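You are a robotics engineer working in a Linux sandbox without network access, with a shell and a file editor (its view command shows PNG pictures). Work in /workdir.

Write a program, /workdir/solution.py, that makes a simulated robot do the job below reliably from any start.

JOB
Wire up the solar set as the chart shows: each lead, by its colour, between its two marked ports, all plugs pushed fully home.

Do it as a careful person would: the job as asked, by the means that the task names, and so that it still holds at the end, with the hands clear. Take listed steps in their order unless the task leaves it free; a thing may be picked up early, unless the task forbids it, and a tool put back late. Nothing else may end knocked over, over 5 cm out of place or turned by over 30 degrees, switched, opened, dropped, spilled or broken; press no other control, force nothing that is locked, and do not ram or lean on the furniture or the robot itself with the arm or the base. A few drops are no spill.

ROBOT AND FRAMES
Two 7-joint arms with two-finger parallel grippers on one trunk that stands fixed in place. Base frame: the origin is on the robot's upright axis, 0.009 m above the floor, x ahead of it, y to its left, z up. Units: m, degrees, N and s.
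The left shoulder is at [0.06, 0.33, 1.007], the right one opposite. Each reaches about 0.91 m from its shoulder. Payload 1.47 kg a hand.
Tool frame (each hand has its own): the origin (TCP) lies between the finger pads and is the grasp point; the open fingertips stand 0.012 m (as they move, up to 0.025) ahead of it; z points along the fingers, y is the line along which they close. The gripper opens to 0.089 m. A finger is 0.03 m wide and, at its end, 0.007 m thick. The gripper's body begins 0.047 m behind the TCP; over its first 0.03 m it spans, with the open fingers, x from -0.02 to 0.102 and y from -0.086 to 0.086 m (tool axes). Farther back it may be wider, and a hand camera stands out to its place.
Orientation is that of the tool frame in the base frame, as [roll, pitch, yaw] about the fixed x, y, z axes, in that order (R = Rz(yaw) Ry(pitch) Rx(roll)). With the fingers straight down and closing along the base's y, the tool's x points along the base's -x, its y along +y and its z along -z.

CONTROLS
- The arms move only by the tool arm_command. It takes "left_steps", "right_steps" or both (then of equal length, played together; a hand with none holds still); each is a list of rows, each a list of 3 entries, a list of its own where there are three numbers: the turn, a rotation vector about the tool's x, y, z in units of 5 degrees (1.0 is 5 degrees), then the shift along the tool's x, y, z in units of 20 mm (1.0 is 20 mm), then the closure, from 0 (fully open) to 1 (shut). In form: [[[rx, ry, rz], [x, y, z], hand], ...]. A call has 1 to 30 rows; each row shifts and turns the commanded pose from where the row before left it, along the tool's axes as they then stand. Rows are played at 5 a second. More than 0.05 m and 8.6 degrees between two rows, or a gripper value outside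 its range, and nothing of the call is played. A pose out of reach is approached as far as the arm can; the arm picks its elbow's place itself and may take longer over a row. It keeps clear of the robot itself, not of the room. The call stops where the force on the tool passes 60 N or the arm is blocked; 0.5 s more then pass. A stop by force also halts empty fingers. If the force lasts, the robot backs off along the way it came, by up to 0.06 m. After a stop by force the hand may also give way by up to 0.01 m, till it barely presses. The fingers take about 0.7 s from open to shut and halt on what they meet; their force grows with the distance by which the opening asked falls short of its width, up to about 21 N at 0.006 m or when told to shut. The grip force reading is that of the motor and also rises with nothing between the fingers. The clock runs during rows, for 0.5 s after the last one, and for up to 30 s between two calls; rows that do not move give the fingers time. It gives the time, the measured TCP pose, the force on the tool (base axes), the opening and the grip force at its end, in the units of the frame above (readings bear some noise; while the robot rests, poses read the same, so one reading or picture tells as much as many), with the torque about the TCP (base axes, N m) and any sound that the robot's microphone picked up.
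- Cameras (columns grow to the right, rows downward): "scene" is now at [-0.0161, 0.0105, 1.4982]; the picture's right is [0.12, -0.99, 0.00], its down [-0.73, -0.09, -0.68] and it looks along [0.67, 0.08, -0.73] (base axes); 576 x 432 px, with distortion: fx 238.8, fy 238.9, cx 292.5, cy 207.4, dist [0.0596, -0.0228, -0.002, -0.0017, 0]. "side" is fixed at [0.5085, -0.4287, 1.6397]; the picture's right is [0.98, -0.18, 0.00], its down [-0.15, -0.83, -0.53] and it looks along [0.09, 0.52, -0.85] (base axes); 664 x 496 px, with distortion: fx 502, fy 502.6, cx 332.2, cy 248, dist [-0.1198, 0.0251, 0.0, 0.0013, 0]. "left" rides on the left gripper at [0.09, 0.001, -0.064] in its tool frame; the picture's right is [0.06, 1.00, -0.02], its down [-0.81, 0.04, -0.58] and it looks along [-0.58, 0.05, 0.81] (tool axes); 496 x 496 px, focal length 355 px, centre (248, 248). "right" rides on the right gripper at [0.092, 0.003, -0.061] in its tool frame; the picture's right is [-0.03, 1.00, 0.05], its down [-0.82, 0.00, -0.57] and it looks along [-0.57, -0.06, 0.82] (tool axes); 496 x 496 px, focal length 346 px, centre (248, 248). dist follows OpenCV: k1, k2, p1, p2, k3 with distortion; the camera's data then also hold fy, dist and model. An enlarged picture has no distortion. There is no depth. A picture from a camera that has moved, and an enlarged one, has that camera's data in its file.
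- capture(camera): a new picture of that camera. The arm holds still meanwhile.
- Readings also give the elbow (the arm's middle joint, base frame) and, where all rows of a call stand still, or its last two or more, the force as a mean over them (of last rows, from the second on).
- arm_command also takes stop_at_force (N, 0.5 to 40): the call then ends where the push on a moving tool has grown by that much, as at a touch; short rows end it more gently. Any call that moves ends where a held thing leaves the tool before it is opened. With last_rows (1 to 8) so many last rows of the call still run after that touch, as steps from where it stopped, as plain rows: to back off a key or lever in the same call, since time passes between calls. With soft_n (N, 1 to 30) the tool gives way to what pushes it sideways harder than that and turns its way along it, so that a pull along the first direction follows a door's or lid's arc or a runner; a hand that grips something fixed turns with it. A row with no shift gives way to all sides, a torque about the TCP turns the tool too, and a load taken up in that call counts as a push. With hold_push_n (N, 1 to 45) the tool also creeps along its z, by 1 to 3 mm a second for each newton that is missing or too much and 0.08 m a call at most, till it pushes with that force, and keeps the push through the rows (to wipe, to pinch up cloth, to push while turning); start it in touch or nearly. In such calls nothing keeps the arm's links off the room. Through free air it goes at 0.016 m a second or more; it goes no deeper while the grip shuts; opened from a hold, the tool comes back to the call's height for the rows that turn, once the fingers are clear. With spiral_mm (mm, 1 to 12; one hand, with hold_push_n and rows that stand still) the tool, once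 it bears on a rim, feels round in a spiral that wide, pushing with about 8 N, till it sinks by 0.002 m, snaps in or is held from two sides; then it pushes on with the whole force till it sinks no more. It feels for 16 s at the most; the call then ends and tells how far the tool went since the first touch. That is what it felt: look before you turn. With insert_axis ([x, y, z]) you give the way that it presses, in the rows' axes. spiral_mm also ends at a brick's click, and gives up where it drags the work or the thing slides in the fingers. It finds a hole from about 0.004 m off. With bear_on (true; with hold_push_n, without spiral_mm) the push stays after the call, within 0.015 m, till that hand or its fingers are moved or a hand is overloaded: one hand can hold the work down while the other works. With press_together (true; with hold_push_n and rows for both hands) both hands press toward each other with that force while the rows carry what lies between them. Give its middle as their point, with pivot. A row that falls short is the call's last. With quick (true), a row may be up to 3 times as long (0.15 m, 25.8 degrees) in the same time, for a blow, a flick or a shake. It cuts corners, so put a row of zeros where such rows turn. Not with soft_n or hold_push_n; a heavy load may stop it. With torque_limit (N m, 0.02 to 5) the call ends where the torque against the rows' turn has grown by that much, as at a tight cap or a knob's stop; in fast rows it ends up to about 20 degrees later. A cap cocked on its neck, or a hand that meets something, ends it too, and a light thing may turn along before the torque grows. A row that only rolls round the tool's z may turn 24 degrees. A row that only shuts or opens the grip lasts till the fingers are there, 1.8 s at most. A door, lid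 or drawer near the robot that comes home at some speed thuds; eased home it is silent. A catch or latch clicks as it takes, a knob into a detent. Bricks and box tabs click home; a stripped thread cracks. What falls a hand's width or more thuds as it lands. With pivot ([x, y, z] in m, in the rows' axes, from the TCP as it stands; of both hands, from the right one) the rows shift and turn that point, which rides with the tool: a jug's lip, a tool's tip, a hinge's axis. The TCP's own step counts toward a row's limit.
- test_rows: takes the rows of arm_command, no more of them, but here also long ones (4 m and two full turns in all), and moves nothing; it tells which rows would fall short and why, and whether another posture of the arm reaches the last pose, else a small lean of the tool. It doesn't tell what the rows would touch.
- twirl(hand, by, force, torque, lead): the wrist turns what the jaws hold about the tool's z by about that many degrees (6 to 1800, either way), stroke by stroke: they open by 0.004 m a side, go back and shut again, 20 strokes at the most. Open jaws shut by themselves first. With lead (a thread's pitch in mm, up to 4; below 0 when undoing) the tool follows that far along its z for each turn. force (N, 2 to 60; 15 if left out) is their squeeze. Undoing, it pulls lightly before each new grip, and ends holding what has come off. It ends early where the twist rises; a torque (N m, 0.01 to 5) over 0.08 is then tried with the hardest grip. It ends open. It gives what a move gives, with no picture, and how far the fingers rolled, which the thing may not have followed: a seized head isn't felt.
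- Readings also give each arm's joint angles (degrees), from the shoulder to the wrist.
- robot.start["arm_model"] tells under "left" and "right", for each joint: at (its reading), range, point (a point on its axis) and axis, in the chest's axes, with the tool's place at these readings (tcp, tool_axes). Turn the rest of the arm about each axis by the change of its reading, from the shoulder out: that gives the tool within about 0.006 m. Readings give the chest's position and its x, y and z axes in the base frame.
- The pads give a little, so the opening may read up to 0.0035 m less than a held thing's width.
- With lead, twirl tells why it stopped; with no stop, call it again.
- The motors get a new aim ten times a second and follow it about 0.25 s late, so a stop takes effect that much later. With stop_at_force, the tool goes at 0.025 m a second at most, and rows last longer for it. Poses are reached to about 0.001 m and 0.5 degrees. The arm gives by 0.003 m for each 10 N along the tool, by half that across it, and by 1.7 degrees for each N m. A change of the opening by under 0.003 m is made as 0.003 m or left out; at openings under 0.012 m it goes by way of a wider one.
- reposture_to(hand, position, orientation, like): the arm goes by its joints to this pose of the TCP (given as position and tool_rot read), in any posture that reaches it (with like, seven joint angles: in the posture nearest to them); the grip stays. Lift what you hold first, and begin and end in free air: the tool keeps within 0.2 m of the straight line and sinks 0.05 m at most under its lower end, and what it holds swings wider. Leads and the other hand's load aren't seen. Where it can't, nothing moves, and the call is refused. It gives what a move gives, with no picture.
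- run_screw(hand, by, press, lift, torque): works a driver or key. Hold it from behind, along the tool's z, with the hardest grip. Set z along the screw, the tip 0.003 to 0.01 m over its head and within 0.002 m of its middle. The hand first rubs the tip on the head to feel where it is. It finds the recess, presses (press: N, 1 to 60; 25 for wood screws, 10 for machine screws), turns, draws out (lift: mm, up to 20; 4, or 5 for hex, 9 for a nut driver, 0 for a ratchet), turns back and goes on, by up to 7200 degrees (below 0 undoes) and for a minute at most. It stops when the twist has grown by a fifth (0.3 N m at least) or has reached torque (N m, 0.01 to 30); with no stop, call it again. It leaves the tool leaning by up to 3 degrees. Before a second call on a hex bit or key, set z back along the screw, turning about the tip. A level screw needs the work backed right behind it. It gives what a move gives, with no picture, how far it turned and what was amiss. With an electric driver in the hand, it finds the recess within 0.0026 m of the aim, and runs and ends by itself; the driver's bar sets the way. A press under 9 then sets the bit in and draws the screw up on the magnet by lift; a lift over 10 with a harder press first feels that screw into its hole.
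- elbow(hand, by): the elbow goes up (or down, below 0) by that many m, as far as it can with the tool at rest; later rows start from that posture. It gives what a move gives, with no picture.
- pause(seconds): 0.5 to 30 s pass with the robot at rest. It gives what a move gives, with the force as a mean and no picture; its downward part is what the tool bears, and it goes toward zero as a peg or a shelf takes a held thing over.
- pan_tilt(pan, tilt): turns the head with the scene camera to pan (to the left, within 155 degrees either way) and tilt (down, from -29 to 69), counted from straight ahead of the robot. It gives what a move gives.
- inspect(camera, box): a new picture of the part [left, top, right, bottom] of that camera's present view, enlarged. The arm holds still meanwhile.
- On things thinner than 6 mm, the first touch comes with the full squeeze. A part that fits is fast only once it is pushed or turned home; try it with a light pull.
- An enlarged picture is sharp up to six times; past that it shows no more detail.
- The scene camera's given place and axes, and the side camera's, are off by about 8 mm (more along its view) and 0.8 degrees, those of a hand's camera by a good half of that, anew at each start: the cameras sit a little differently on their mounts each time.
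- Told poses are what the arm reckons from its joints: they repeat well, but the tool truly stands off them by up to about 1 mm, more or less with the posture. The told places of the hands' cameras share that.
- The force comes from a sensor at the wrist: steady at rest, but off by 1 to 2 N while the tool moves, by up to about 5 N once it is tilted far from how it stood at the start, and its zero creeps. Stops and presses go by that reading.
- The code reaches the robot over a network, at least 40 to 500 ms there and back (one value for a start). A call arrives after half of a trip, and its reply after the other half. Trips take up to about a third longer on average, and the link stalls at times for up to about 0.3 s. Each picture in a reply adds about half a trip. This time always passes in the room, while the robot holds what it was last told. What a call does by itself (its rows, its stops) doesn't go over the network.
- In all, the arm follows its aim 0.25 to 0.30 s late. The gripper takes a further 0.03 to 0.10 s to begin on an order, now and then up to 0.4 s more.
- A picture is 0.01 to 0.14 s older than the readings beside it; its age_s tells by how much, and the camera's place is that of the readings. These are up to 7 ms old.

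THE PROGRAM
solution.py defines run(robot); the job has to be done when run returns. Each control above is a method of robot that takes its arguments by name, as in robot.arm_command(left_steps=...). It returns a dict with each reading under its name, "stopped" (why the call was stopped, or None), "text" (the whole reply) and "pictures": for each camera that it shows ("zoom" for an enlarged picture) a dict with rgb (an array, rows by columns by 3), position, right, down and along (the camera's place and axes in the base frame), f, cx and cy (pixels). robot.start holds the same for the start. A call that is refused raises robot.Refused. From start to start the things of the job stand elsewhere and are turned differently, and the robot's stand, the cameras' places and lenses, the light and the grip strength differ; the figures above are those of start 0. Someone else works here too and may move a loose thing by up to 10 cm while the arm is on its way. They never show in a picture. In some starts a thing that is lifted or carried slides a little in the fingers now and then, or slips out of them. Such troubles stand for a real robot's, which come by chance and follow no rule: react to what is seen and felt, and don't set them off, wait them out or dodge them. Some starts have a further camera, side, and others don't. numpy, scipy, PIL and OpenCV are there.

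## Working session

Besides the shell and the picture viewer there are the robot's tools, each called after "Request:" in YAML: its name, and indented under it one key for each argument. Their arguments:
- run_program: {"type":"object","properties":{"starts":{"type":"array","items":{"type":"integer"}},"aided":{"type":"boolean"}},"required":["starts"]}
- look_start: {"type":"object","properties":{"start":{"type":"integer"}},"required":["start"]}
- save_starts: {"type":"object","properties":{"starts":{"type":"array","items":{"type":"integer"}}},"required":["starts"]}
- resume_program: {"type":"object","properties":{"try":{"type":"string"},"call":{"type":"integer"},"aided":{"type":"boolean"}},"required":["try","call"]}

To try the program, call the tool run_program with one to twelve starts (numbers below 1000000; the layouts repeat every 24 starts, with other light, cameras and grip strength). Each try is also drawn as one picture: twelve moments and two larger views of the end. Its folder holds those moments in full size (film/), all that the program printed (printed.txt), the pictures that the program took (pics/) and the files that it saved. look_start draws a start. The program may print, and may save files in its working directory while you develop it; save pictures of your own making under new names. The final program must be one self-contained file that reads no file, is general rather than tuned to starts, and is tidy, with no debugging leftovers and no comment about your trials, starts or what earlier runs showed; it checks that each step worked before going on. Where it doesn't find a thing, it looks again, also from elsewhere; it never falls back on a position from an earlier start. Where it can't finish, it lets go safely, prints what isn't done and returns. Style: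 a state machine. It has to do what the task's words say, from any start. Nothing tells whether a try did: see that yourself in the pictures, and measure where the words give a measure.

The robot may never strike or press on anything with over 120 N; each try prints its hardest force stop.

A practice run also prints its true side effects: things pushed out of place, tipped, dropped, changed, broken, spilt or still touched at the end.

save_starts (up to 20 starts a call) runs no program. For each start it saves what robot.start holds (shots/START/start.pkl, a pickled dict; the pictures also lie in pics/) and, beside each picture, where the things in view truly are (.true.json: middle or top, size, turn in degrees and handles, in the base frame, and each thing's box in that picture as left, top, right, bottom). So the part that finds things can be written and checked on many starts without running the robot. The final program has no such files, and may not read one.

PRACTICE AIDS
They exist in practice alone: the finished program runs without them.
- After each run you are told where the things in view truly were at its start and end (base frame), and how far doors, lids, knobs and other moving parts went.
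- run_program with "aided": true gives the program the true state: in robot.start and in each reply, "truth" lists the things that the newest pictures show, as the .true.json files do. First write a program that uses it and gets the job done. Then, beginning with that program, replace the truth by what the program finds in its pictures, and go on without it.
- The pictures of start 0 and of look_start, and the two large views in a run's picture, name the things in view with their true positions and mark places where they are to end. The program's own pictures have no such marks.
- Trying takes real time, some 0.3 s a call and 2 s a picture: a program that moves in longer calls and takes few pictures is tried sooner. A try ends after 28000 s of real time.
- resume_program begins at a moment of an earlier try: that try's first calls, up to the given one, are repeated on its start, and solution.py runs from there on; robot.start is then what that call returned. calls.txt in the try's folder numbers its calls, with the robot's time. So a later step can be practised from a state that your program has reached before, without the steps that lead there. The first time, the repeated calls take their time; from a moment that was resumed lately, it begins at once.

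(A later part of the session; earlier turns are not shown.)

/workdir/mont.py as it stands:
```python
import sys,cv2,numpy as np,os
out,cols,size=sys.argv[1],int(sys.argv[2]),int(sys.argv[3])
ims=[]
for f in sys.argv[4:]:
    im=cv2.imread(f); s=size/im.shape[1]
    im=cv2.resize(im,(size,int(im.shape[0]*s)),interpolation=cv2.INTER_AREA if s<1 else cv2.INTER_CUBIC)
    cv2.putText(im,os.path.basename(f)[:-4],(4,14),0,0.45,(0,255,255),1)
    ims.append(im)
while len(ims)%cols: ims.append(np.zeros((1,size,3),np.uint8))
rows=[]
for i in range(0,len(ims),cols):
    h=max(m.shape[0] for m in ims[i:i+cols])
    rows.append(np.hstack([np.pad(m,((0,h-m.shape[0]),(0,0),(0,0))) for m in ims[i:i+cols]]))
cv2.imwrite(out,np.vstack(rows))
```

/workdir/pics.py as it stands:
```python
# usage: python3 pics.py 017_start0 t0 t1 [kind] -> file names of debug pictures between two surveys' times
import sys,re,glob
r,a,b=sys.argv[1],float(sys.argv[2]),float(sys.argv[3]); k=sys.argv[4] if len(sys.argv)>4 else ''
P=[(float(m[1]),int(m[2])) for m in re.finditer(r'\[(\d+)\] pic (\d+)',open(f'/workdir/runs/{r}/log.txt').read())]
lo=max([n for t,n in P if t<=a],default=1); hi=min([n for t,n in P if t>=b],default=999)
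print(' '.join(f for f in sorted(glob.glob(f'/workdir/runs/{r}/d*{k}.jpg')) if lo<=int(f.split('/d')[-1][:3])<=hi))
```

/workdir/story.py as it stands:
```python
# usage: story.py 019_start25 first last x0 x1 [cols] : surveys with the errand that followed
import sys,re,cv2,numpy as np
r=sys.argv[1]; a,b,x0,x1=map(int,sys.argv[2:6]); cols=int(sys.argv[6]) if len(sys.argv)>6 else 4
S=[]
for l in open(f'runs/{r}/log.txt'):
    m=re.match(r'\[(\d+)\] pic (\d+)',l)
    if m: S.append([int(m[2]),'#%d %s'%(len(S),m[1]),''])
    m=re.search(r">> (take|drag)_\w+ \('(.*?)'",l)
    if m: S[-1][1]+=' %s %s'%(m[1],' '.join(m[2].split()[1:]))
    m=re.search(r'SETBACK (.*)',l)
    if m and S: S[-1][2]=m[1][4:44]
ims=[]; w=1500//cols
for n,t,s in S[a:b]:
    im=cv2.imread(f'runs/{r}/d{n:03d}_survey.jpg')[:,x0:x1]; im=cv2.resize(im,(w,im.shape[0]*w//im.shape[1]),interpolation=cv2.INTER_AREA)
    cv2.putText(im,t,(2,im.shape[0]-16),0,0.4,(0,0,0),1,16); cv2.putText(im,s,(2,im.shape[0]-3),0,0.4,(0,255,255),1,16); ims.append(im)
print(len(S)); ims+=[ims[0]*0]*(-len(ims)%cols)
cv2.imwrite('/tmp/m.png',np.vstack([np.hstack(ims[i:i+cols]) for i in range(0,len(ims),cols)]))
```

```bash
cd /workdir && sed -n 225,270p runs/032_start50/log.txt | cut -c1-220; echo; sed -n 300,415p runs/032_start64/log.txt | cut -c1-220; python3 mont.py /tmp/m.png 4 360 $(python3 pics.py 032_start50 1090 1260 near) $(python3 pics.py 032_start64 1240 1610 near)
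```

```text
[980] choose [('red', 'BATTERY', 'l', 'T', 2.0)]
[980] >> measure_port 
[994] adjust left [ 2.1  3.2  2.9 -0.5  1.7 -7.1] miss 0.11 0.27 BATTERY [0.6605 0.423  0.7725]
[994] >> take_plug ('CHARGE CONTROLLER BATTERY', 'left')
[1000] crowd 67.0
[1000] SETBACK no room
[1000] >> survey 
[1006] pic 36
[1006] >> choose 
[1006] choose [('red', 'BATTERY', 'l', 'red', 5.0), ('red', 'BATTERY', 'l', 'red', 4.9), ('red', 'BATTERY', 'l', 'red', 5.2), ('red', 'BATTERY', 'l', 'yel', 6.1), ('red', 'BATTERY', 'l', 'yel', 5.8), ('red', 'BATTERY', '
[1006] >> drag_lead ('CHARGE CONTROLLER BATTERY', 'left')
[1018] drag red False False [0.2256 0.1117 0.006 ] [0.1356 0.1579 0.006 ] turn 0 skew 0 tilt 20 crowd 0
[1033] touch 0.2272 0.7343 [-0.5 -1.2 -0.3] True
[1036] drag width 0.0031 [-0.4 -1.1 -0.3]
[1050] >> survey 
[1056] pic 38
[1056] >> choose 
[1056] choose [('red', 'BATTERY', 'l', 'red', -2.0), ('red', 'BATTERY', 'l', 'red', -1.9), ('red', 'BATTERY', 'l', 'red', -2.0)]
[1056] >> drag_lead ('CHARGE CONTROLLER BATTERY', 'left')
[1068] drag red False False [0.1458 0.1794 0.006 ] [0.0558 0.1196 0.006 ] turn -35 skew 0 tilt 20 crowd 0
[1079] touch -0.0632 0.734 [-0.2 -0.7 -0.7] True
[1081] drag width 0.0027 [-0.3 -0.6 -0.8]
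[1096] >> survey 
[1102] pic 40
[1102] >> choose 
[1102] choose [('red', 'BATTERY', 'l', 'T', -2.0)]
[1102] >> measure_port 
[1102] >> take_plug ('CHARGE CONTROLLER BATTERY', 'left')
[1125] touch 0.1876 0.7342 [-0.4 -1.   0.8] True
[1127] bad width 0.016
[1127] SETBACK the fingers are not shut on the red plug alone
[1127] >> recover 
[1135] >> next_check 
[1135] >> survey 
[1142] pic 42
[1142] >> choose 
[1142] choose [('red', 'BATTERY', 'l', 'T', 0.0)]
[1142] >> measure_port 
[1142] >> take_plug ('CHARGE CONTROLLER BATTERY', 'left')
[1168] touch -0.0248 0.734 [-0.6 -1.2  1. ] True
[1171] bad width 0.0164
[1171] SETBACK the fingers are not shut on the red plug alone
[1171] >> recover 
[1178] >> next_check 
[1178] >> survey 
[1185] pic 44

[1171] >> check_plug 
[1175] gap HOUSE BATTERY FAN True 139.0 -0.3583 True
[1175] >> next_check 
[1175] >> survey 
[1182] pic 54
[1182] >> choose 
[1182] choose [('yellow', 'SOLAR', 'l', 'T', 1.0)]
[1182] >> measure_port 
[1182] >> take_plug ('CHARGE CONTROLLER SOLAR', 'left')
[1194] crowd 72.0
[1194] SETBACK no room
[1194] >> survey 
[1200] pic 56
[1200] >> choose 
[1200] choose [('yellow', 'SOLAR', 'r', 'yel', 4.1), ('yellow', 'SOLAR', 'r', 'yel', 3.8), ('yellow', 'SOLAR', 'l', 'yel', 4.2), ('yellow', 'SOLAR', 'l', 'red', 5.9), ('yellow', 'SOLAR', 'l', 'red', 6.1), ('yellow', 'SOL
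[1200] >> drag_lead ('CHARGE CONTROLLER SOLAR', 'right')
[1209] drag yellow False False [0.1947 0.1122 0.006 ] [0.2547 0.1364 0.006 ] turn 0 skew 0 tilt 20 crowd 0
[1220] touch 0.1961 0.7385 [-0.8 -0.6  1.1] True
[1222] drag width 0.0028 [-0.7 -0.7  0.5]
[1234] >> survey 
[1239] pic 58
[1239] >> choose 
[1239] choose [('yellow', 'SOLAR', 'l', 'T', -1.0)]
[1239] >> measure_port 
[1239] >> take_plug ('CHARGE CONTROLLER SOLAR', 'left')
[1258] touch -0.3632 0.7379 [-0.8  0.2  0.8] True
[1261] hold -0.45 0.0129 -0.3365 -2
[1269] hold 7.65 0.0129 1.6044 2
[1274] bad width 0.0028
[1274] SETBACK the fingers are not shut on the yellow plug alone
[1274] >> recover 
[1281] >> next_check 
[1281] >> survey 
[1287] pic 60
[1287] >> choose 
[1287] choose [('yellow', 'SOLAR', 'l', 'T', 0.0)]
[1287] >> measure_port 
[1287] >> take_plug ('CHARGE CONTROLLER SOLAR', 'left')
[1307] touch -0.4755 0.7378 [-0.7  0.2  0.6] True
[1310] hold -0.6 0.0129 -0.2232 -2
[1310] width 0.0129 0.013 0.0274 1.0 [-0.5  0.2  0.2] 0.0 0.0 False
[1310] >> carry_plug 
[1319] hold -0.15 0.0129 -0.223 -2
[1319] >> line_up 
[1319] aside round 0.28 -0.48 -0.223
[1319] >> push_plug 
[1334] push [-15.9   1.3   3.4] ['heard: snap']
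[1336] pushed -0.3022 ['heard: snap']
[1341] >> check_plug 
[1345] gap CHARGE CONTROLLER SOLAR True 138.0 -0.7055 True
[1345] >> next_check 
[1345] >> survey 
[1352] pic 63
[1352] >> choose 
[1352] choose []
[1352] >> next_check 
[1352] >> check_plug 
[1367] gap SOLAR PANEL OUT True 142.0 0.1936 False
[1367] >> next_check 
[1367] >> check_plug 
[1379] gap CHARGE CONTROLLER BATTERY True 140.0 -0.1067 False
[1379] >> next_check 
[1379] >> check_plug 
[1389] gap HOUSE BATTERY CHARGE True 140.0 0.3937 False
[1389] >> next_check 
[1389] >> check_plug 
[1414] gap HOUSE BATTERY FAN True 140.0 0.0896 False
[1414] >> next_check 
[1414] >> check_plug 
[1424] gap HOUSE BATTERY LAMP True 140.0 -0.0014 False
[1424] >> next_check 
[1424] >> check_plug 
[1434] gap HOUSE BATTERY USB True 139.0 -0.073 False
[1434] >> next_check 
[1434] >> check_plug 
[1445] gap WEATHER RADIO POWER True 141.0 4.5647 False
[1445] >> press_plug 
[1456] boot 0.0021 [ 0.  -0.9 -0.2]
[1472] MSG right ['heard: pop'] [ 0.6303 -0.2657  0.7832] [-6.3 -0.1 -0.1] 0.0021
[1477] push [-21.8   0.5   1.4] ['heard: pop']
[1479] pressed [25.4648 -1.2517 -5.3948] ['heard: pop']
[1484] >> check_plug 
[1496] gap WEATHER RADIO POWER True 83.0 7.0745 False
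[1496] >> press_plug 
[1508] boot 0.0 [ 0.3 -1.2 -0.2]
[1508] SETBACK there is no plug in WEATHER RADIO POWER
[1508] >> recover 
[1514] >> next_check 
[1514] >> check_plug 
[1525] gap CAMP LANTERN POWER True 139.0 -0.1943 False
[1525] >> next_check 
[1525] >> check_plug 
[1536] gap CABIN FAN POWER True 140.0 0.0572 False
[1536] >> next_check 
[1536] >> survey 
[1543] pic 74
[1543] >> choose 
[1543] choose [('black', 'POWER', 'r', 'T', -1.9)]
[1543] >> measure_port 
[1543] >> take_plug ('WEATHER RADIO POWER', 'right')
[1562] touch 0.0244 0.7382 [ 0.4 -1.  -0.1] True
[1565] hold -2.7 0.014 -12.9 0
[1569] bad width 0.0168
[1569] SETBACK the fingers are not shut on the black plug alone
[1569] >> recover 
[1577] >> next_check 
[1577] >> survey 
[1582] pic 76
[1582] >> choose 
[1582] choose [('black', 'POWER', 'r', 'T', 0.0)]
[1582] >> measure_port 
[1582] >> take_plug ('WEATHER RADIO POWER', 'right')
[1601] touch 0.1121 0.7383 [ 0.6 -1.2  0.1] True
[1603] bad width 0.0097
[1603] SETBACK the fingers are not shut on the black plug alone
[1603] >> recover 
```

View /tmp/m.png

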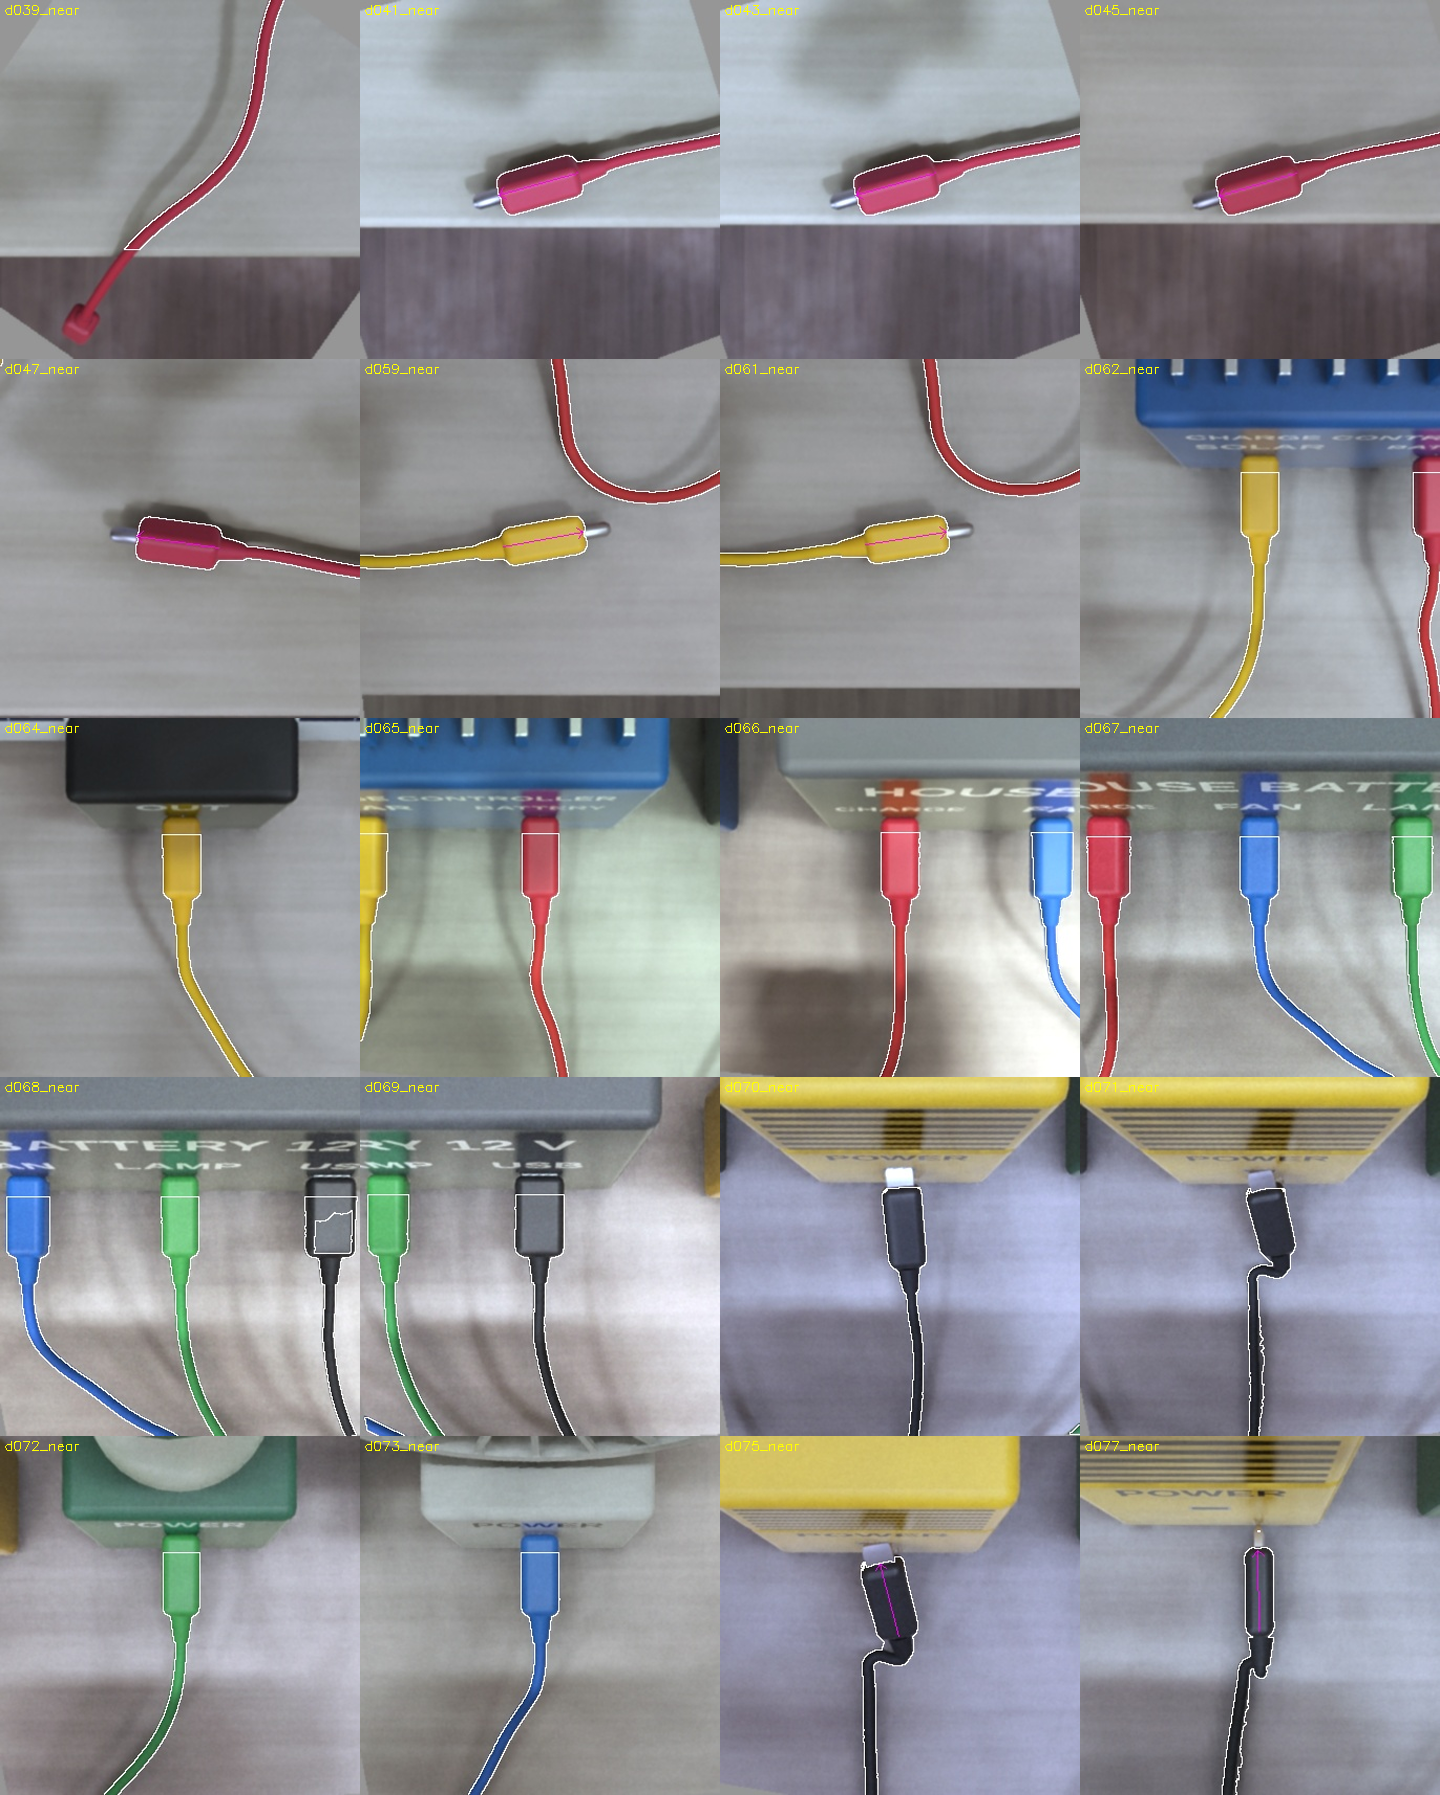

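```bash
cd /workdir && grep -n -A14 "take_plug ('WEATHER" runs/032_start64/log.txt | cut -c1-200 | head -40; grep RAD runs/032_start64/steps.txt | cut -c1-400; grep -h "boot" runs/02[5-9]*/log.txt runs/03*/log.txt | cut -c1-60 | head -40
```

```text
43:[237] >> take_plug ('WEATHER RADIO POWER', 'right')
44-[253] touch 0.1439 0.7385 [ 0.6 -0.1  0.2] True
45-[256] hold -0.3 0.0136 0.2645 0
46-[256] width 0.0136 0.0133 0.0288 1.0 [ 0.9 -0.1  0. ] 0.0 0.0 False
47-[256] >> carry_plug 
48-[267] hold -0.15 0.0136 0.2645 0
49-[267] >> line_up 
50-[267] aside usb_c 0.24 -0.34 0.2645
51-[267] >> push_plug 
52-[281] push [-15.2  -2.9   1.3] ['heard: snap']
53-[282] pushed 0.247 ['heard: snap']
54-[287] >> check_plug 
55-[291] gap WEATHER RADIO POWER True 142.0 0.397 True
56-[291] >> next_check 
57-[291] >> survey 
--
399:[1543] >> take_plug ('WEATHER RADIO POWER', 'right')
400-[1562] touch 0.0244 0.7382 [ 0.4 -1.  -0.1] True
401-[1565] hold -2.7 0.014 -12.9 0
402-[1569] bad width 0.0168
403-[1569] SETBACK the fingers are not shut on the black plug alone
404-[1569] >> recover 
405-[1577] >> next_check 
406-[1577] >> survey 
407-[1582] pic 76
408-[1582] >> choose 
409-[1582] choose [('black', 'POWER', 'r', 'T', 0.0)]
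410-[1582] >> measure_port 
411:[1582] >> take_plug ('WEATHER RADIO POWER', 'right')
412-[1601] touch 0.1121 0.7383 [ 0.6 -1.2  0.1] True
413-[1603] bad width 0.0097
414-[1603] SETBACK the fingers are not shut on the black plug alone
415-[1603] >> recover 
416-[1610] >> next_check 
417-[1610] >> survey 
418-[1616] pic 78
419-[1616] >> choose 
420-[1616] choose [('black', 'POWER', 'r', 'bla', 3.2), ('black', 'POWER', 'r', 'P', 3.2), ('black', 'POWER', 'r', 'bla', 3.4)]
421-[1616] >> drag_lead ('WEATHER RADIO POWER', 'right')
422-[1625] drag black False False [-0.1722  0.0746  0.006 ] [-0.1422  0.0737  0.006 ] turn 0 skew 0 tilt 40 crowd 0
[273] RADPOW c: 6.3/6N(0,0) 5.5/10N(0,0) 5.1/12N(0,-1) 4.6/13N(-1,-1) 1.5/13N(-0,-1)*
[1456] RADPOW c: -2.4/6N(0,0) -3.4/7N(1,-1) -4.7/8N(1,-2) -5.0/9N(1,-1) -6.9/10N(0,-2) -8.4/9N(1,-2) -10.5/10N(1,-1) -13.7/8N(0,-0) -16.8/7N(1,0) -20.3/6N(-0,-1) -22.3/5N(0,-1) -23.5/5N(1,-1) -25.6/6N(1,-1) -25.8/9N(1,-2) -26.1/11N(1,-1) -26.3/16N(1,-1)
[1456] boot 0.0021 [ 0.  -0.9 -0.2]
[1508] boot 0.0 [ 0.3 -1.2 -0.2]grep: runs/02[5-9]*/log.txt: No such file or directory
```

```bash
cd /workdir && cat tale.py; python3 tale.py 032 2>&1 | cut -c1-1200
```

```text
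# usage: tale.py 020 : one compact line of errands per start
import sys,re,glob
for r in sorted(glob.glob('/workdir/runs/%s*'%sys.argv[1])):
    out=[];n=-1
    for l in open(r+'/log.txt'):
        if '] pic ' in l: n+=1
        m=re.search(r">> (take|drag)_\w+ \('(.*?)'",l)
        if m: w=m[2].split(); out.append('%d%s%s'%(n,m[1][0].upper() if m[1]=='take' else 'd',(w[1] if w[-1]=='POWER' else w[-1]).lower()[:3]+('2' if w[-2:]==['FAN','POWER'] else '')))
        m=re.search(r'\] drag (\w+) (\w+) (\w+)',l)
        if m: out[-1]+='.'+('P' if m[2]=='True' else m[1][:3])+'^'*(m[3]=='True')
        m=re.search(r'SETBACK (.*)',l)
        if m:
            k=[v for k,v in {'no room':'room','no longer':'gone','cannot be taken':'lost','come down':'down','come along':'along','alone':'width','sit well':'sit','caught':'caught','missed':'missed','follow':'way','not go into':'into','not go home':'home'}.items() if k in m[1]]
            out.append('!'+(k[0] if k else m[1][:40]))
        if '] pushed' in l and 'snap' not in l: out.append('rim')
        if '] pressed' in l: out.append('PRESS')
        if 'MSG' in l: out.append('{'+re.search(r"\['(.*?)'",l)[1][-60:][:28]+'}' if 'heard' in l else '{slip}' if 'left the tool' in l else '{msg}')
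        if '>> look_again' in l: out.append('LOOK')
    t=' '.join(out).replace(' !','!'); t=re.sub(r'( \{msg\})+',' {m}',t); t=re.sub(r'(?: rim){2,}',lambda m:' rim%d'%(len(m[0])//4),t); print(r.split('_start')[1]+':',t)
50: 0dusb.bla 1dbat.red 2dsol.yel 3Tout 4Tusb 5Trad 6Tlam 7Tlan 8Tfan 9Tfan2 10Tsol 11Tcha 12Tbat!room 13dbat.red 14dbat.red 15Tbat!width 16Tbat!width 17dbat.P 18Tbat!width 19Tbat!width 20dbat.red 21Tbat!width 22Tbat!width 23dbat.red 24Tbat!width 25Tbat!width 26dbat.P 27Tbat!width 28Tbat!width 29dbat.P 30Tbat!width 31Tbat!width
51: 0Tusb 1Trad rim5!into 2Trad 3Tlam 4Tlan 5Tfan2 6Tfan 7Tcha 8Tbat 9Tout rim3 10dsol.P 11dsol.P 12dsol.yel 13dsol.yel 14dsol.yel 15Tsol!down 16Tsol
52: 0dbat.P 1dcha.red 2drad.bla 3Tbat 4Tout 5Tcha 6Tsol!room 7Trad 8Tusb 9Tlam 10Tlan 11Tsol!room 12Tfan2 13dfan.blu 14dfan.blu 15dfan.blu 16dfan.blu 17dfan!lost 18Tsol!room 19dsol.yel 20Tsol 21dfan!lost 22dfan!lost 23dfan.blu 24dfan!lost 25dfan!lost 26dfan.blu 27dfan!lost 28dfan.blu 29dfan.blu 30dfan!lost 31dfan!lost 32dfan.blu 33dfan.blu 34dfan!lost 35dfan.blu
53: 0dsol.P 1drad.bla 2dfan2.blu 3Tusb 4dfan2.blu 5Trad!room 6Tbat 7Tcha 8Trad!room 9Tout rim5!into 10dsol.yel 11Trad!room 12Tsol rim 13Trad!room 14Tout rim5!into 15Tout rim 16Trad!room 17drad.bla 18Trad rim 19Tlam 20Tlan 21Tfan2 22Tfan
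56: 0dusb.P 1dbat.red 2Tcha rim 3Tbat 4Tout rim5!into 5Tusb 6Trad 7Tlam 8Tlan 9Tfan2 10Tfan rim 11Tsol rim 12Tout rim5!into 13Tout
58: 0dlam.gre 1drad.bla 2dcha.red 3Tcha 4Tbat 5Trad 6Tusb!room 7Tout 8Tusb!room 9dusb.P^ 10Tusb!room 11dusb.P^ 12Tusb!room 13Tsol!room 14dsol.yel 15Tsol 16Tusb!room 17dusb.bla 18Tusb 19Tlam 20Tlan 21Tfan2 22Tfan!room 23dfan.blu 24Tfan
64: 0drad.bla 1dout.yel 2Trad 3Tusb!room 4Tbat 5dsol.yel 6Tcha 7Tout 8Tsol!room 9Tusb!room 10dusb.P 11Tusb 12Tlam 13Tlan 14Tsol!room 15dsol.blu 16dfan2.P 17Tfan2 18Tfan!room {m} 19Tsol!room 20dfan.blu 21Tfan 22Tsol!room 23dsol.yel 24Tsol!width 25Tsol {heard: pop} PRESS!there is no plug in WEATHER RADIO POWER 27Trad!width 28Trad!width 29drad.bla 30Trad!width 31Trad!width 32drad.P 33Trad!width 34Trad!width 35drad.P 36Trad!width 37Trad!width 38drad.P 39Trad!width 40Trad!width 41drad.P 42Trad!width 43Trad!width 44drad.P
65: 0dlan.gre 1dlam.P 2drad.bla 3dlam.gre 4dlam.gre 5dfan2.P 6dusb.bla 7Tsol 8Tout 9Tusb 10Trad rim5!into 11Trad rim4 12Tlan 13Tlam {m} rim {m} rim {m} rim {m} rim {m} rim!into 14Tlam rim 15Tfan2 16Tfan 17Tcha 18Tbat!along 19Tbat!room 20dbat.red!along 21dbat.red 22Tbat
66: 0dusb.P 1dfan2.blu 2dfan.blu 3dbat.red 4Trad {m} 5Tusb!room 6Tsol 7Tusb!room 8Tout 9Tusb!room 10dusb.blu 11Tusb 12Tlam!width 13Tlan 14Tlam 15Tfan2!room 16Tcha!room 17dcha.P^ 18Tcha 19dbat.yel 20dbat.red 21Tbat!width 22Tbat 23Tfan 24Tfan2!room 25dfan2.gre!along 26dfan2.gre 27Tfan2
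```

```bash
cd /workdir && python3 story.py 032_start52 11 27 350 1100 2; grep -n "drag \|SETBACK\|STOP" runs/032_start52/log.txt | sed -n 8,50p | cut -c1-170
```

```text
38
201:[929] SETBACK no room
228:[1046] drag blue False False [-0.3684  0.1856  0.006 ] [-0.4284  0.1158  0.006 ] turn -35 skew -0 tilt 20 crowd 0
230:[1063] drag width 0.0028 [ 0.6  0.  -0.6]
236:[1095] drag blue False False [-0.4127  0.1777  0.006 ] [-0.4427  0.0976  0.006 ] turn -35 skew 0 tilt 20 crowd 0
238:[1109] drag width 0.0024 [ 0.5 -0.2 -0.4]
244:[1140] drag blue False False [-0.433   0.1812  0.006 ] [-0.343   0.1103  0.006 ] turn -35 skew 0 tilt 20 crowd 0
246:[1155] drag width 0.0028 [ 0.9 -0.1 -0.2]
252:[1188] drag blue False False [-0.3643  0.1563  0.006 ] [-0.4243  0.092   0.006 ] turn -35 skew -0 tilt 20 crowd 0
254:[1202] drag width 0.0024 [ 1.  -0.7 -1.1]
260:[1234] SETBACK the blue lead cannot be taken where it was seen
270:[1252] SETBACK no room
276:[1271] drag yellow False False [0.2071 0.1161 0.006 ] [0.2671 0.1569 0.006 ] turn 35 skew 0 tilt 20 crowd 0
278:[1285] drag width 0.0032 [-1.2 -1.1  0.5]
303:[1391] SETBACK the blue lead cannot be taken where it was seen
311:[1407] SETBACK the blue lead cannot be taken where it was seen
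319:[1423] drag blue False False [-0.4197  0.1857  0.006 ] [-0.4197  0.1101  0.006 ] turn -35 skew 0 tilt 20 crowd 0
321:[1436] drag width 0.0028 [ 1.  -0.6  0. ]
327:[1469] SETBACK the blue lead cannot be taken where it was seen
335:[1484] SETBACK the blue lead cannot be taken where it was seen
343:[1500] drag blue False False [-0.4144  0.1819  0.006 ] [-0.4444  0.0913  0.006 ] turn -35 skew 0 tilt 20 crowd 0
345:[1514] drag width 0.0024 [ 0.8 -0.5 -0.2]
351:[1547] SETBACK the blue lead cannot be taken where it was seen
359:[1564] drag blue False False [-0.4334  0.1847  0.006 ] [-0.3434  0.1109  0.006 ] turn -35 skew 0 tilt 20 crowd 0
361:[1578] drag width 0.0028 [ 1.  -0.5 -0.3]
367:[1612] drag blue False False [-0.3757  0.1469  0.0072] [-0.4357  0.0962  0.0072] turn -35 skew 0 tilt 20 crowd 0
369:[1630] drag width 0.0028 [ 0.9 -0.4 -0.3]
375:[1660] SETBACK the blue lead cannot be taken where it was seen
383:[1677] SETBACK the blue lead cannot be taken where it was seen
391:[1693] drag blue False False [-0.4317  0.1849  0.006 ] [-0.3417  0.1114  0.006 ] turn -35 skew 0 tilt 20 crowd 0
393:[1707] drag width 0.0028 [0.7 0.1 0. ]
399:[1741] drag blue False False [-0.3617  0.182   0.006 ] [-0.4517  0.0931  0.006 ] turn 0 skew 0 tilt 20 crowd 0
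401:[1756] drag width 0.0028 [ 1.1 -0.4 -0.6]
407:[1790] SETBACK the blue lead cannot be taken where it was seen
415:[1806] drag blue False False [-0.4284  0.1851  0.006 ] [-0.3384  0.1113  0.006 ] turn -35 skew 0 tilt 20 crowd 0
417:[1822] drag width 0.0028 [ 0.7  0.1 -0.2]
```

View /tmp/m.png

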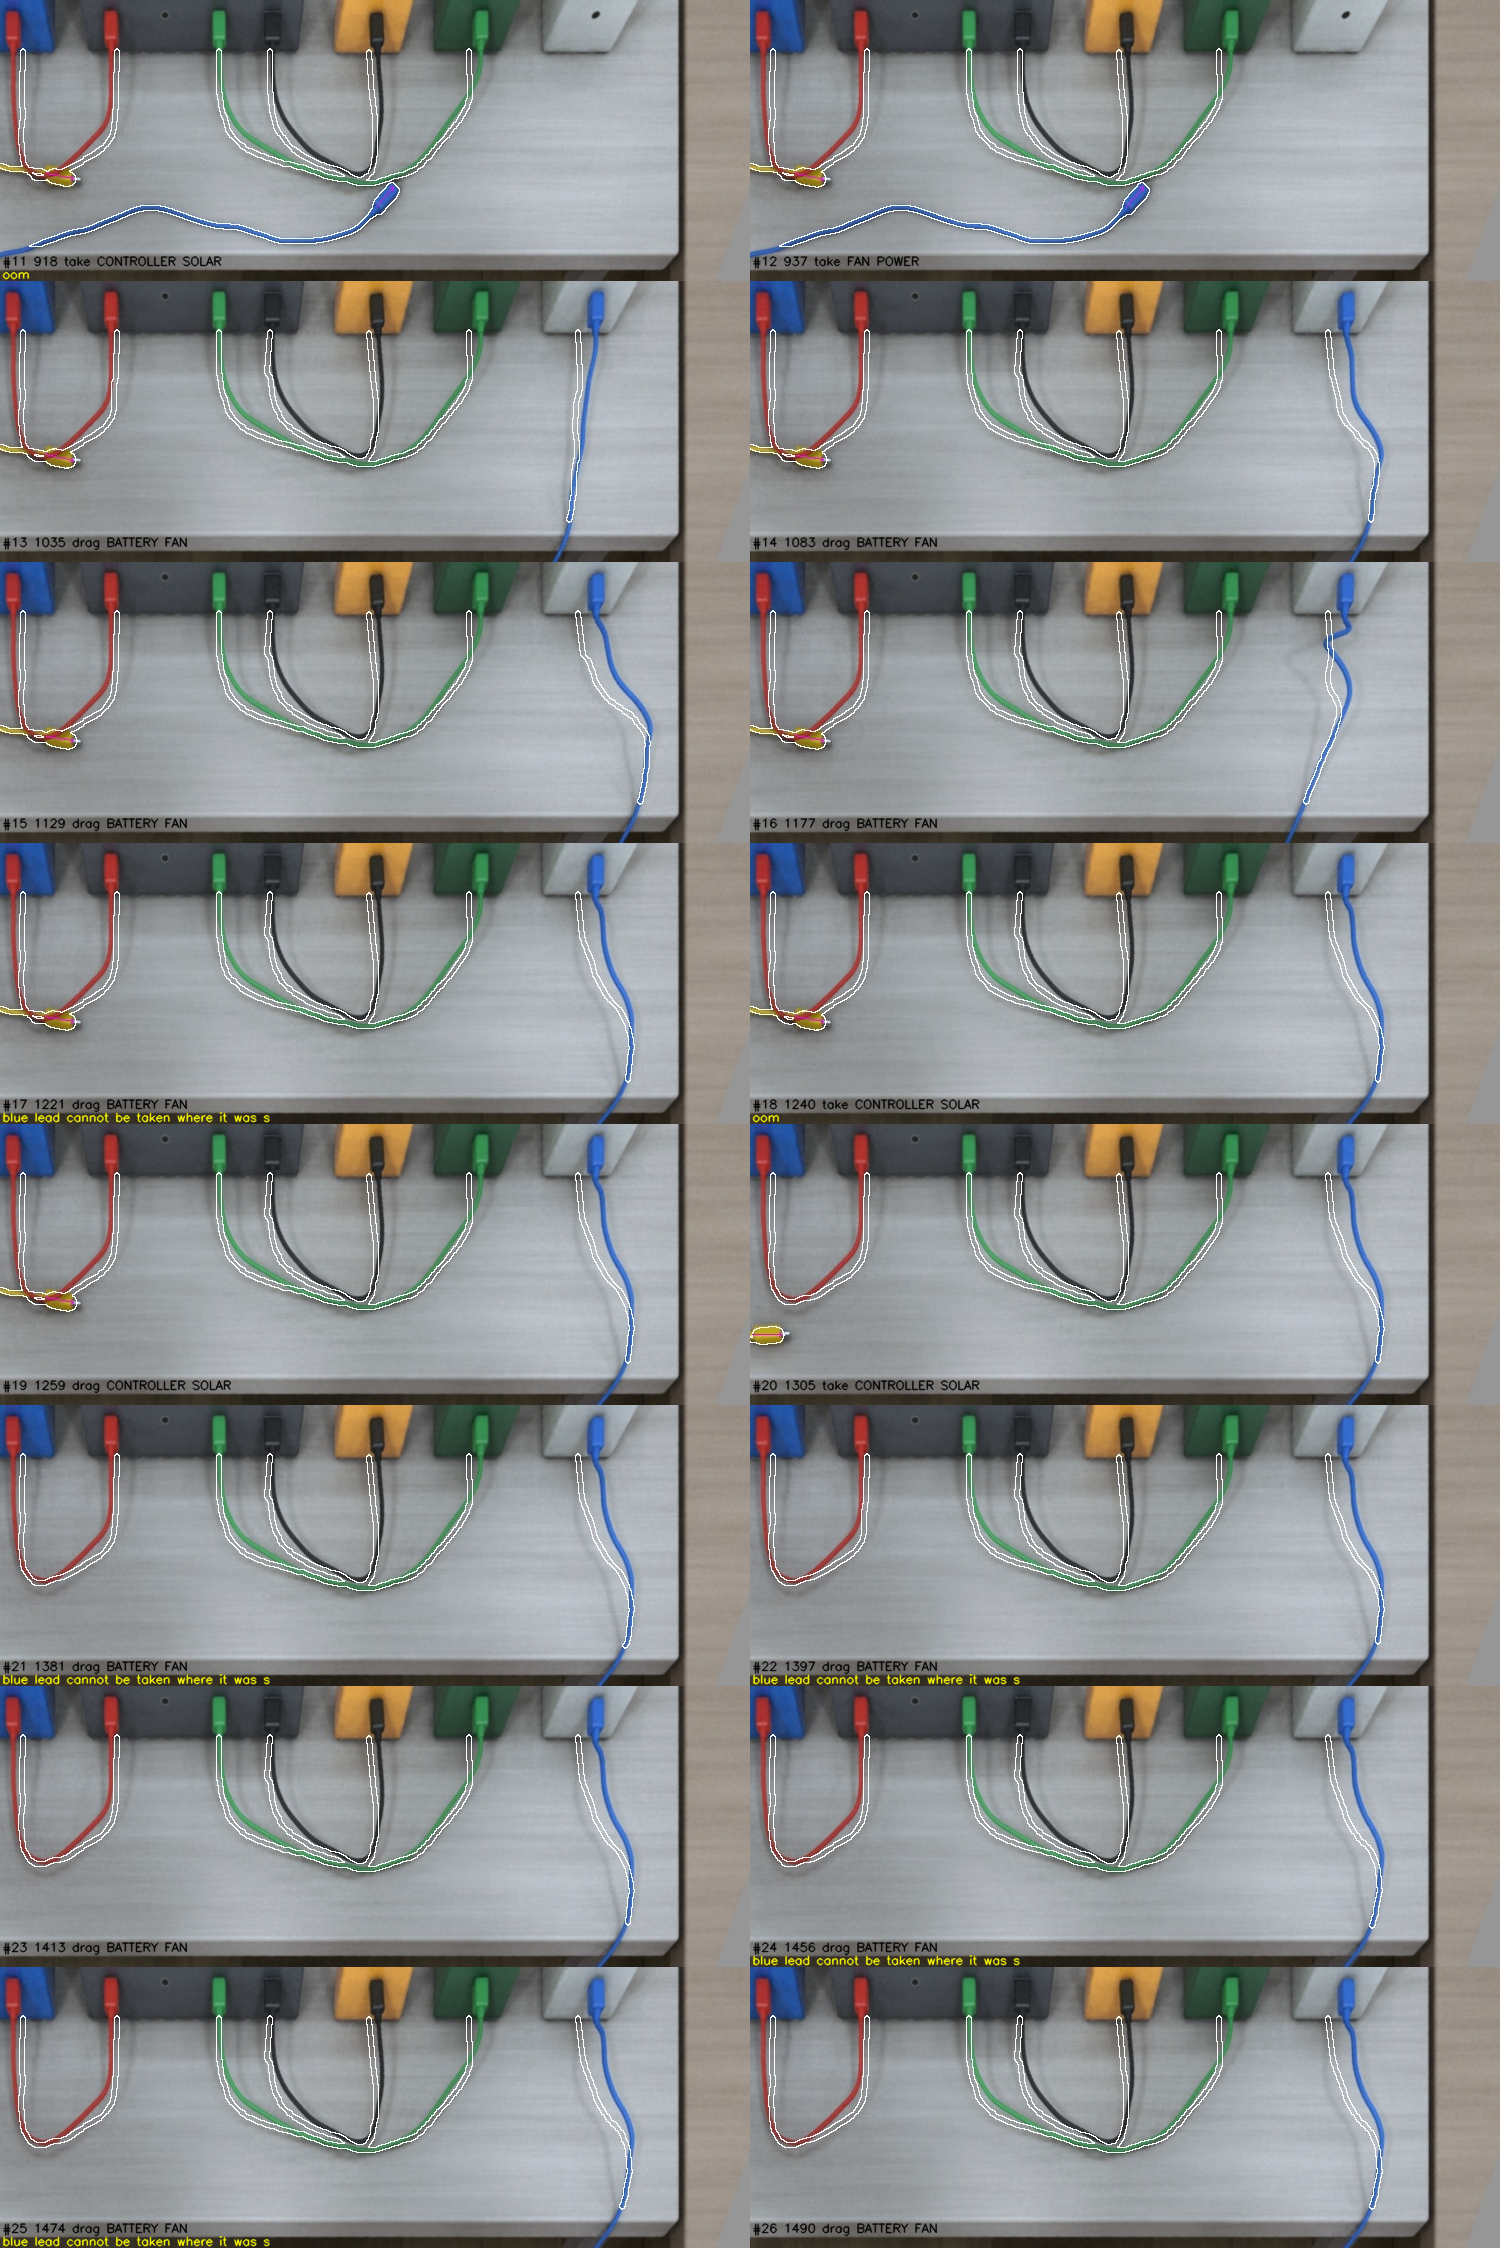

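```bash
cd /workdir && python3 story.py 032_start52 0 12 130 900 2; grep "choose \[" runs/032_start52/log.txt | head -13 | sed "s/[(')]//g; s/, / /g" | cut -c1-420
```

```text
38
[158] choose [yellow SOLAR l T 4.8 yellow OUT l T 2.6 red CHARGE r P -2.2 red CHARGE l red -1.8 red CHARGE r red -1.8 red BATTERY l P -2.3 red BATTERY l red -2.1 red BATTERY l red -2.0 blue POWER r T 16.8 blue FAN l T 20.8 blue FAN r T 20.8 green POWER r T 6.7 green LAMP r T 10.2 black POWER r bla -1.5 black POWER r bla -1.6 black POWER r bla -1.4 black USB r T 4.6]
[208] choose [yellow SOLAR l T 4.3 yellow OUT l T 3.2 red CHARGE l red -2.3 red CHARGE l red -2.3 red CHARGE l red -2.3 red BATTERY l T 2.4 red BATTERY r T 2.5 blue POWER r T 17.0 blue FAN l T 20.8 blue FAN r T 20.8 green POWER r T 6.7 green LAMP r T 7.9 black POWER r bla -1.5 black POWER r bla -1.6 black POWER r bla -1.4 black USB r T 4.6]
[255] choose [yellow SOLAR l T 4.0 yellow OUT l T 4.0 red CHARGE l T 5.5 red CHARGE r T 7.3 red BATTERY l T 2.4 red BATTERY r T 2.1 blue POWER r T 16.8 blue FAN l T 20.8 blue FAN r T 20.8 green POWER r T 6.7 green LAMP r T 7.1 black POWER r bla -1.5 black POWER r bla -1.6 black POWER r bla -1.4 black USB r T 4.6]
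[303] choose [yellow SOLAR l T 4.0 yellow OUT l T 4.0 red CHARGE l T 5.5 red CHARGE r T 7.3 red BATTERY l T 2.3 red BATTERY r T 2.0 blue POWER r T 16.0 blue FAN l T 20.4 blue FAN r T 20.4 green POWER r T 13.5 green LAMP l T 13.6 green LAMP r T 10.8 black POWER r T 3.0 black USB r T 3.7]
[393] choose [yellow SOLAR l T 5.7 yellow OUT l T 0.5 red CHARGE l T 1.5 red CHARGE r T 2.0 blue POWER r T 16.0 blue FAN l T 20.5 blue FAN r T 20.5 green POWER r T 15.2 green LAMP l T 13.3 green LAMP r T 10.5 black POWER r T 3.0 black USB r T 3.5]
[473] choose [yellow SOLAR l T 2.0 red CHARGE l T 1.5 red CHARGE r T 2.0 blue POWER r T 15.9 blue FAN l T 20.4 blue FAN r T 20.5 green POWER r T 15.1 green LAMP l T 13.3 green LAMP r T 10.5 black POWER r T 3.0 black USB r T 3.9]
[556] choose [yellow SOLAR l T 2.0 blue POWER r T 16.1 blue FAN l T 16.9 blue FAN r T 17.0 green POWER r T 13.3 green LAMP l T 13.6 green LAMP r T 10.9 black POWER r T 3.0 black USB r T 3.5]
[574] choose [yellow SOLAR r yel 5.3 yellow SOLAR l yel 5.0 yellow SOLAR l yel 5.3 yellow SOLAR l red 6.5 yellow SOLAR l red 6.5 yellow SOLAR l red 6.5 yellow SOLAR l red 6.0 yellow SOLAR l red 5.3 blue POWER r T 17.1 blue FAN l T 16.9 blue FAN r T 17.0 green POWER r T 13.3 green LAMP l T 13.7 green LAMP r T 11.0 black POWER r T 3.0 black USB r T 4.2]
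[668] choose [yellow SOLAR l T 2.3 blue POWER r T 15.2 blue FAN l T 19.1 blue FAN r T 19.3 green POWER r T 6.8 green LAMP l T 11.6 green LAMP r T 8.8 black USB l T -1.1 black USB r T -2.0]
[741] choose [yellow SOLAR l T 2.1 blue POWER r T 9.2 blue FAN l T 11.0 blue FAN r T 11.1 green POWER r T 0.8 green LAMP l T 3.0 green LAMP r T 0.3]
[837] choose [yellow SOLAR l T 2.2 blue POWER r T 9.0 blue FAN l T 11.0 blue FAN r T 11.2 green POWER r T 0.2]
[918] choose [yellow SOLAR l T 2.2 blue POWER r T 3.0 blue FAN l T 5.0 blue FAN r T 5.2]
[937] choose [yellow SOLAR r yel 5.2 yellow SOLAR l yel 4.9 yellow SOLAR l yel 5.3 yellow SOLAR l red 6.5 yellow SOLAR l red 6.5 yellow SOLAR l red 6.4 yellow SOLAR l red 6.0 yellow SOLAR l red 5.3 blue POWER r T 3.0 blue FAN l T 5.0 blue FAN r T 5.2]
```

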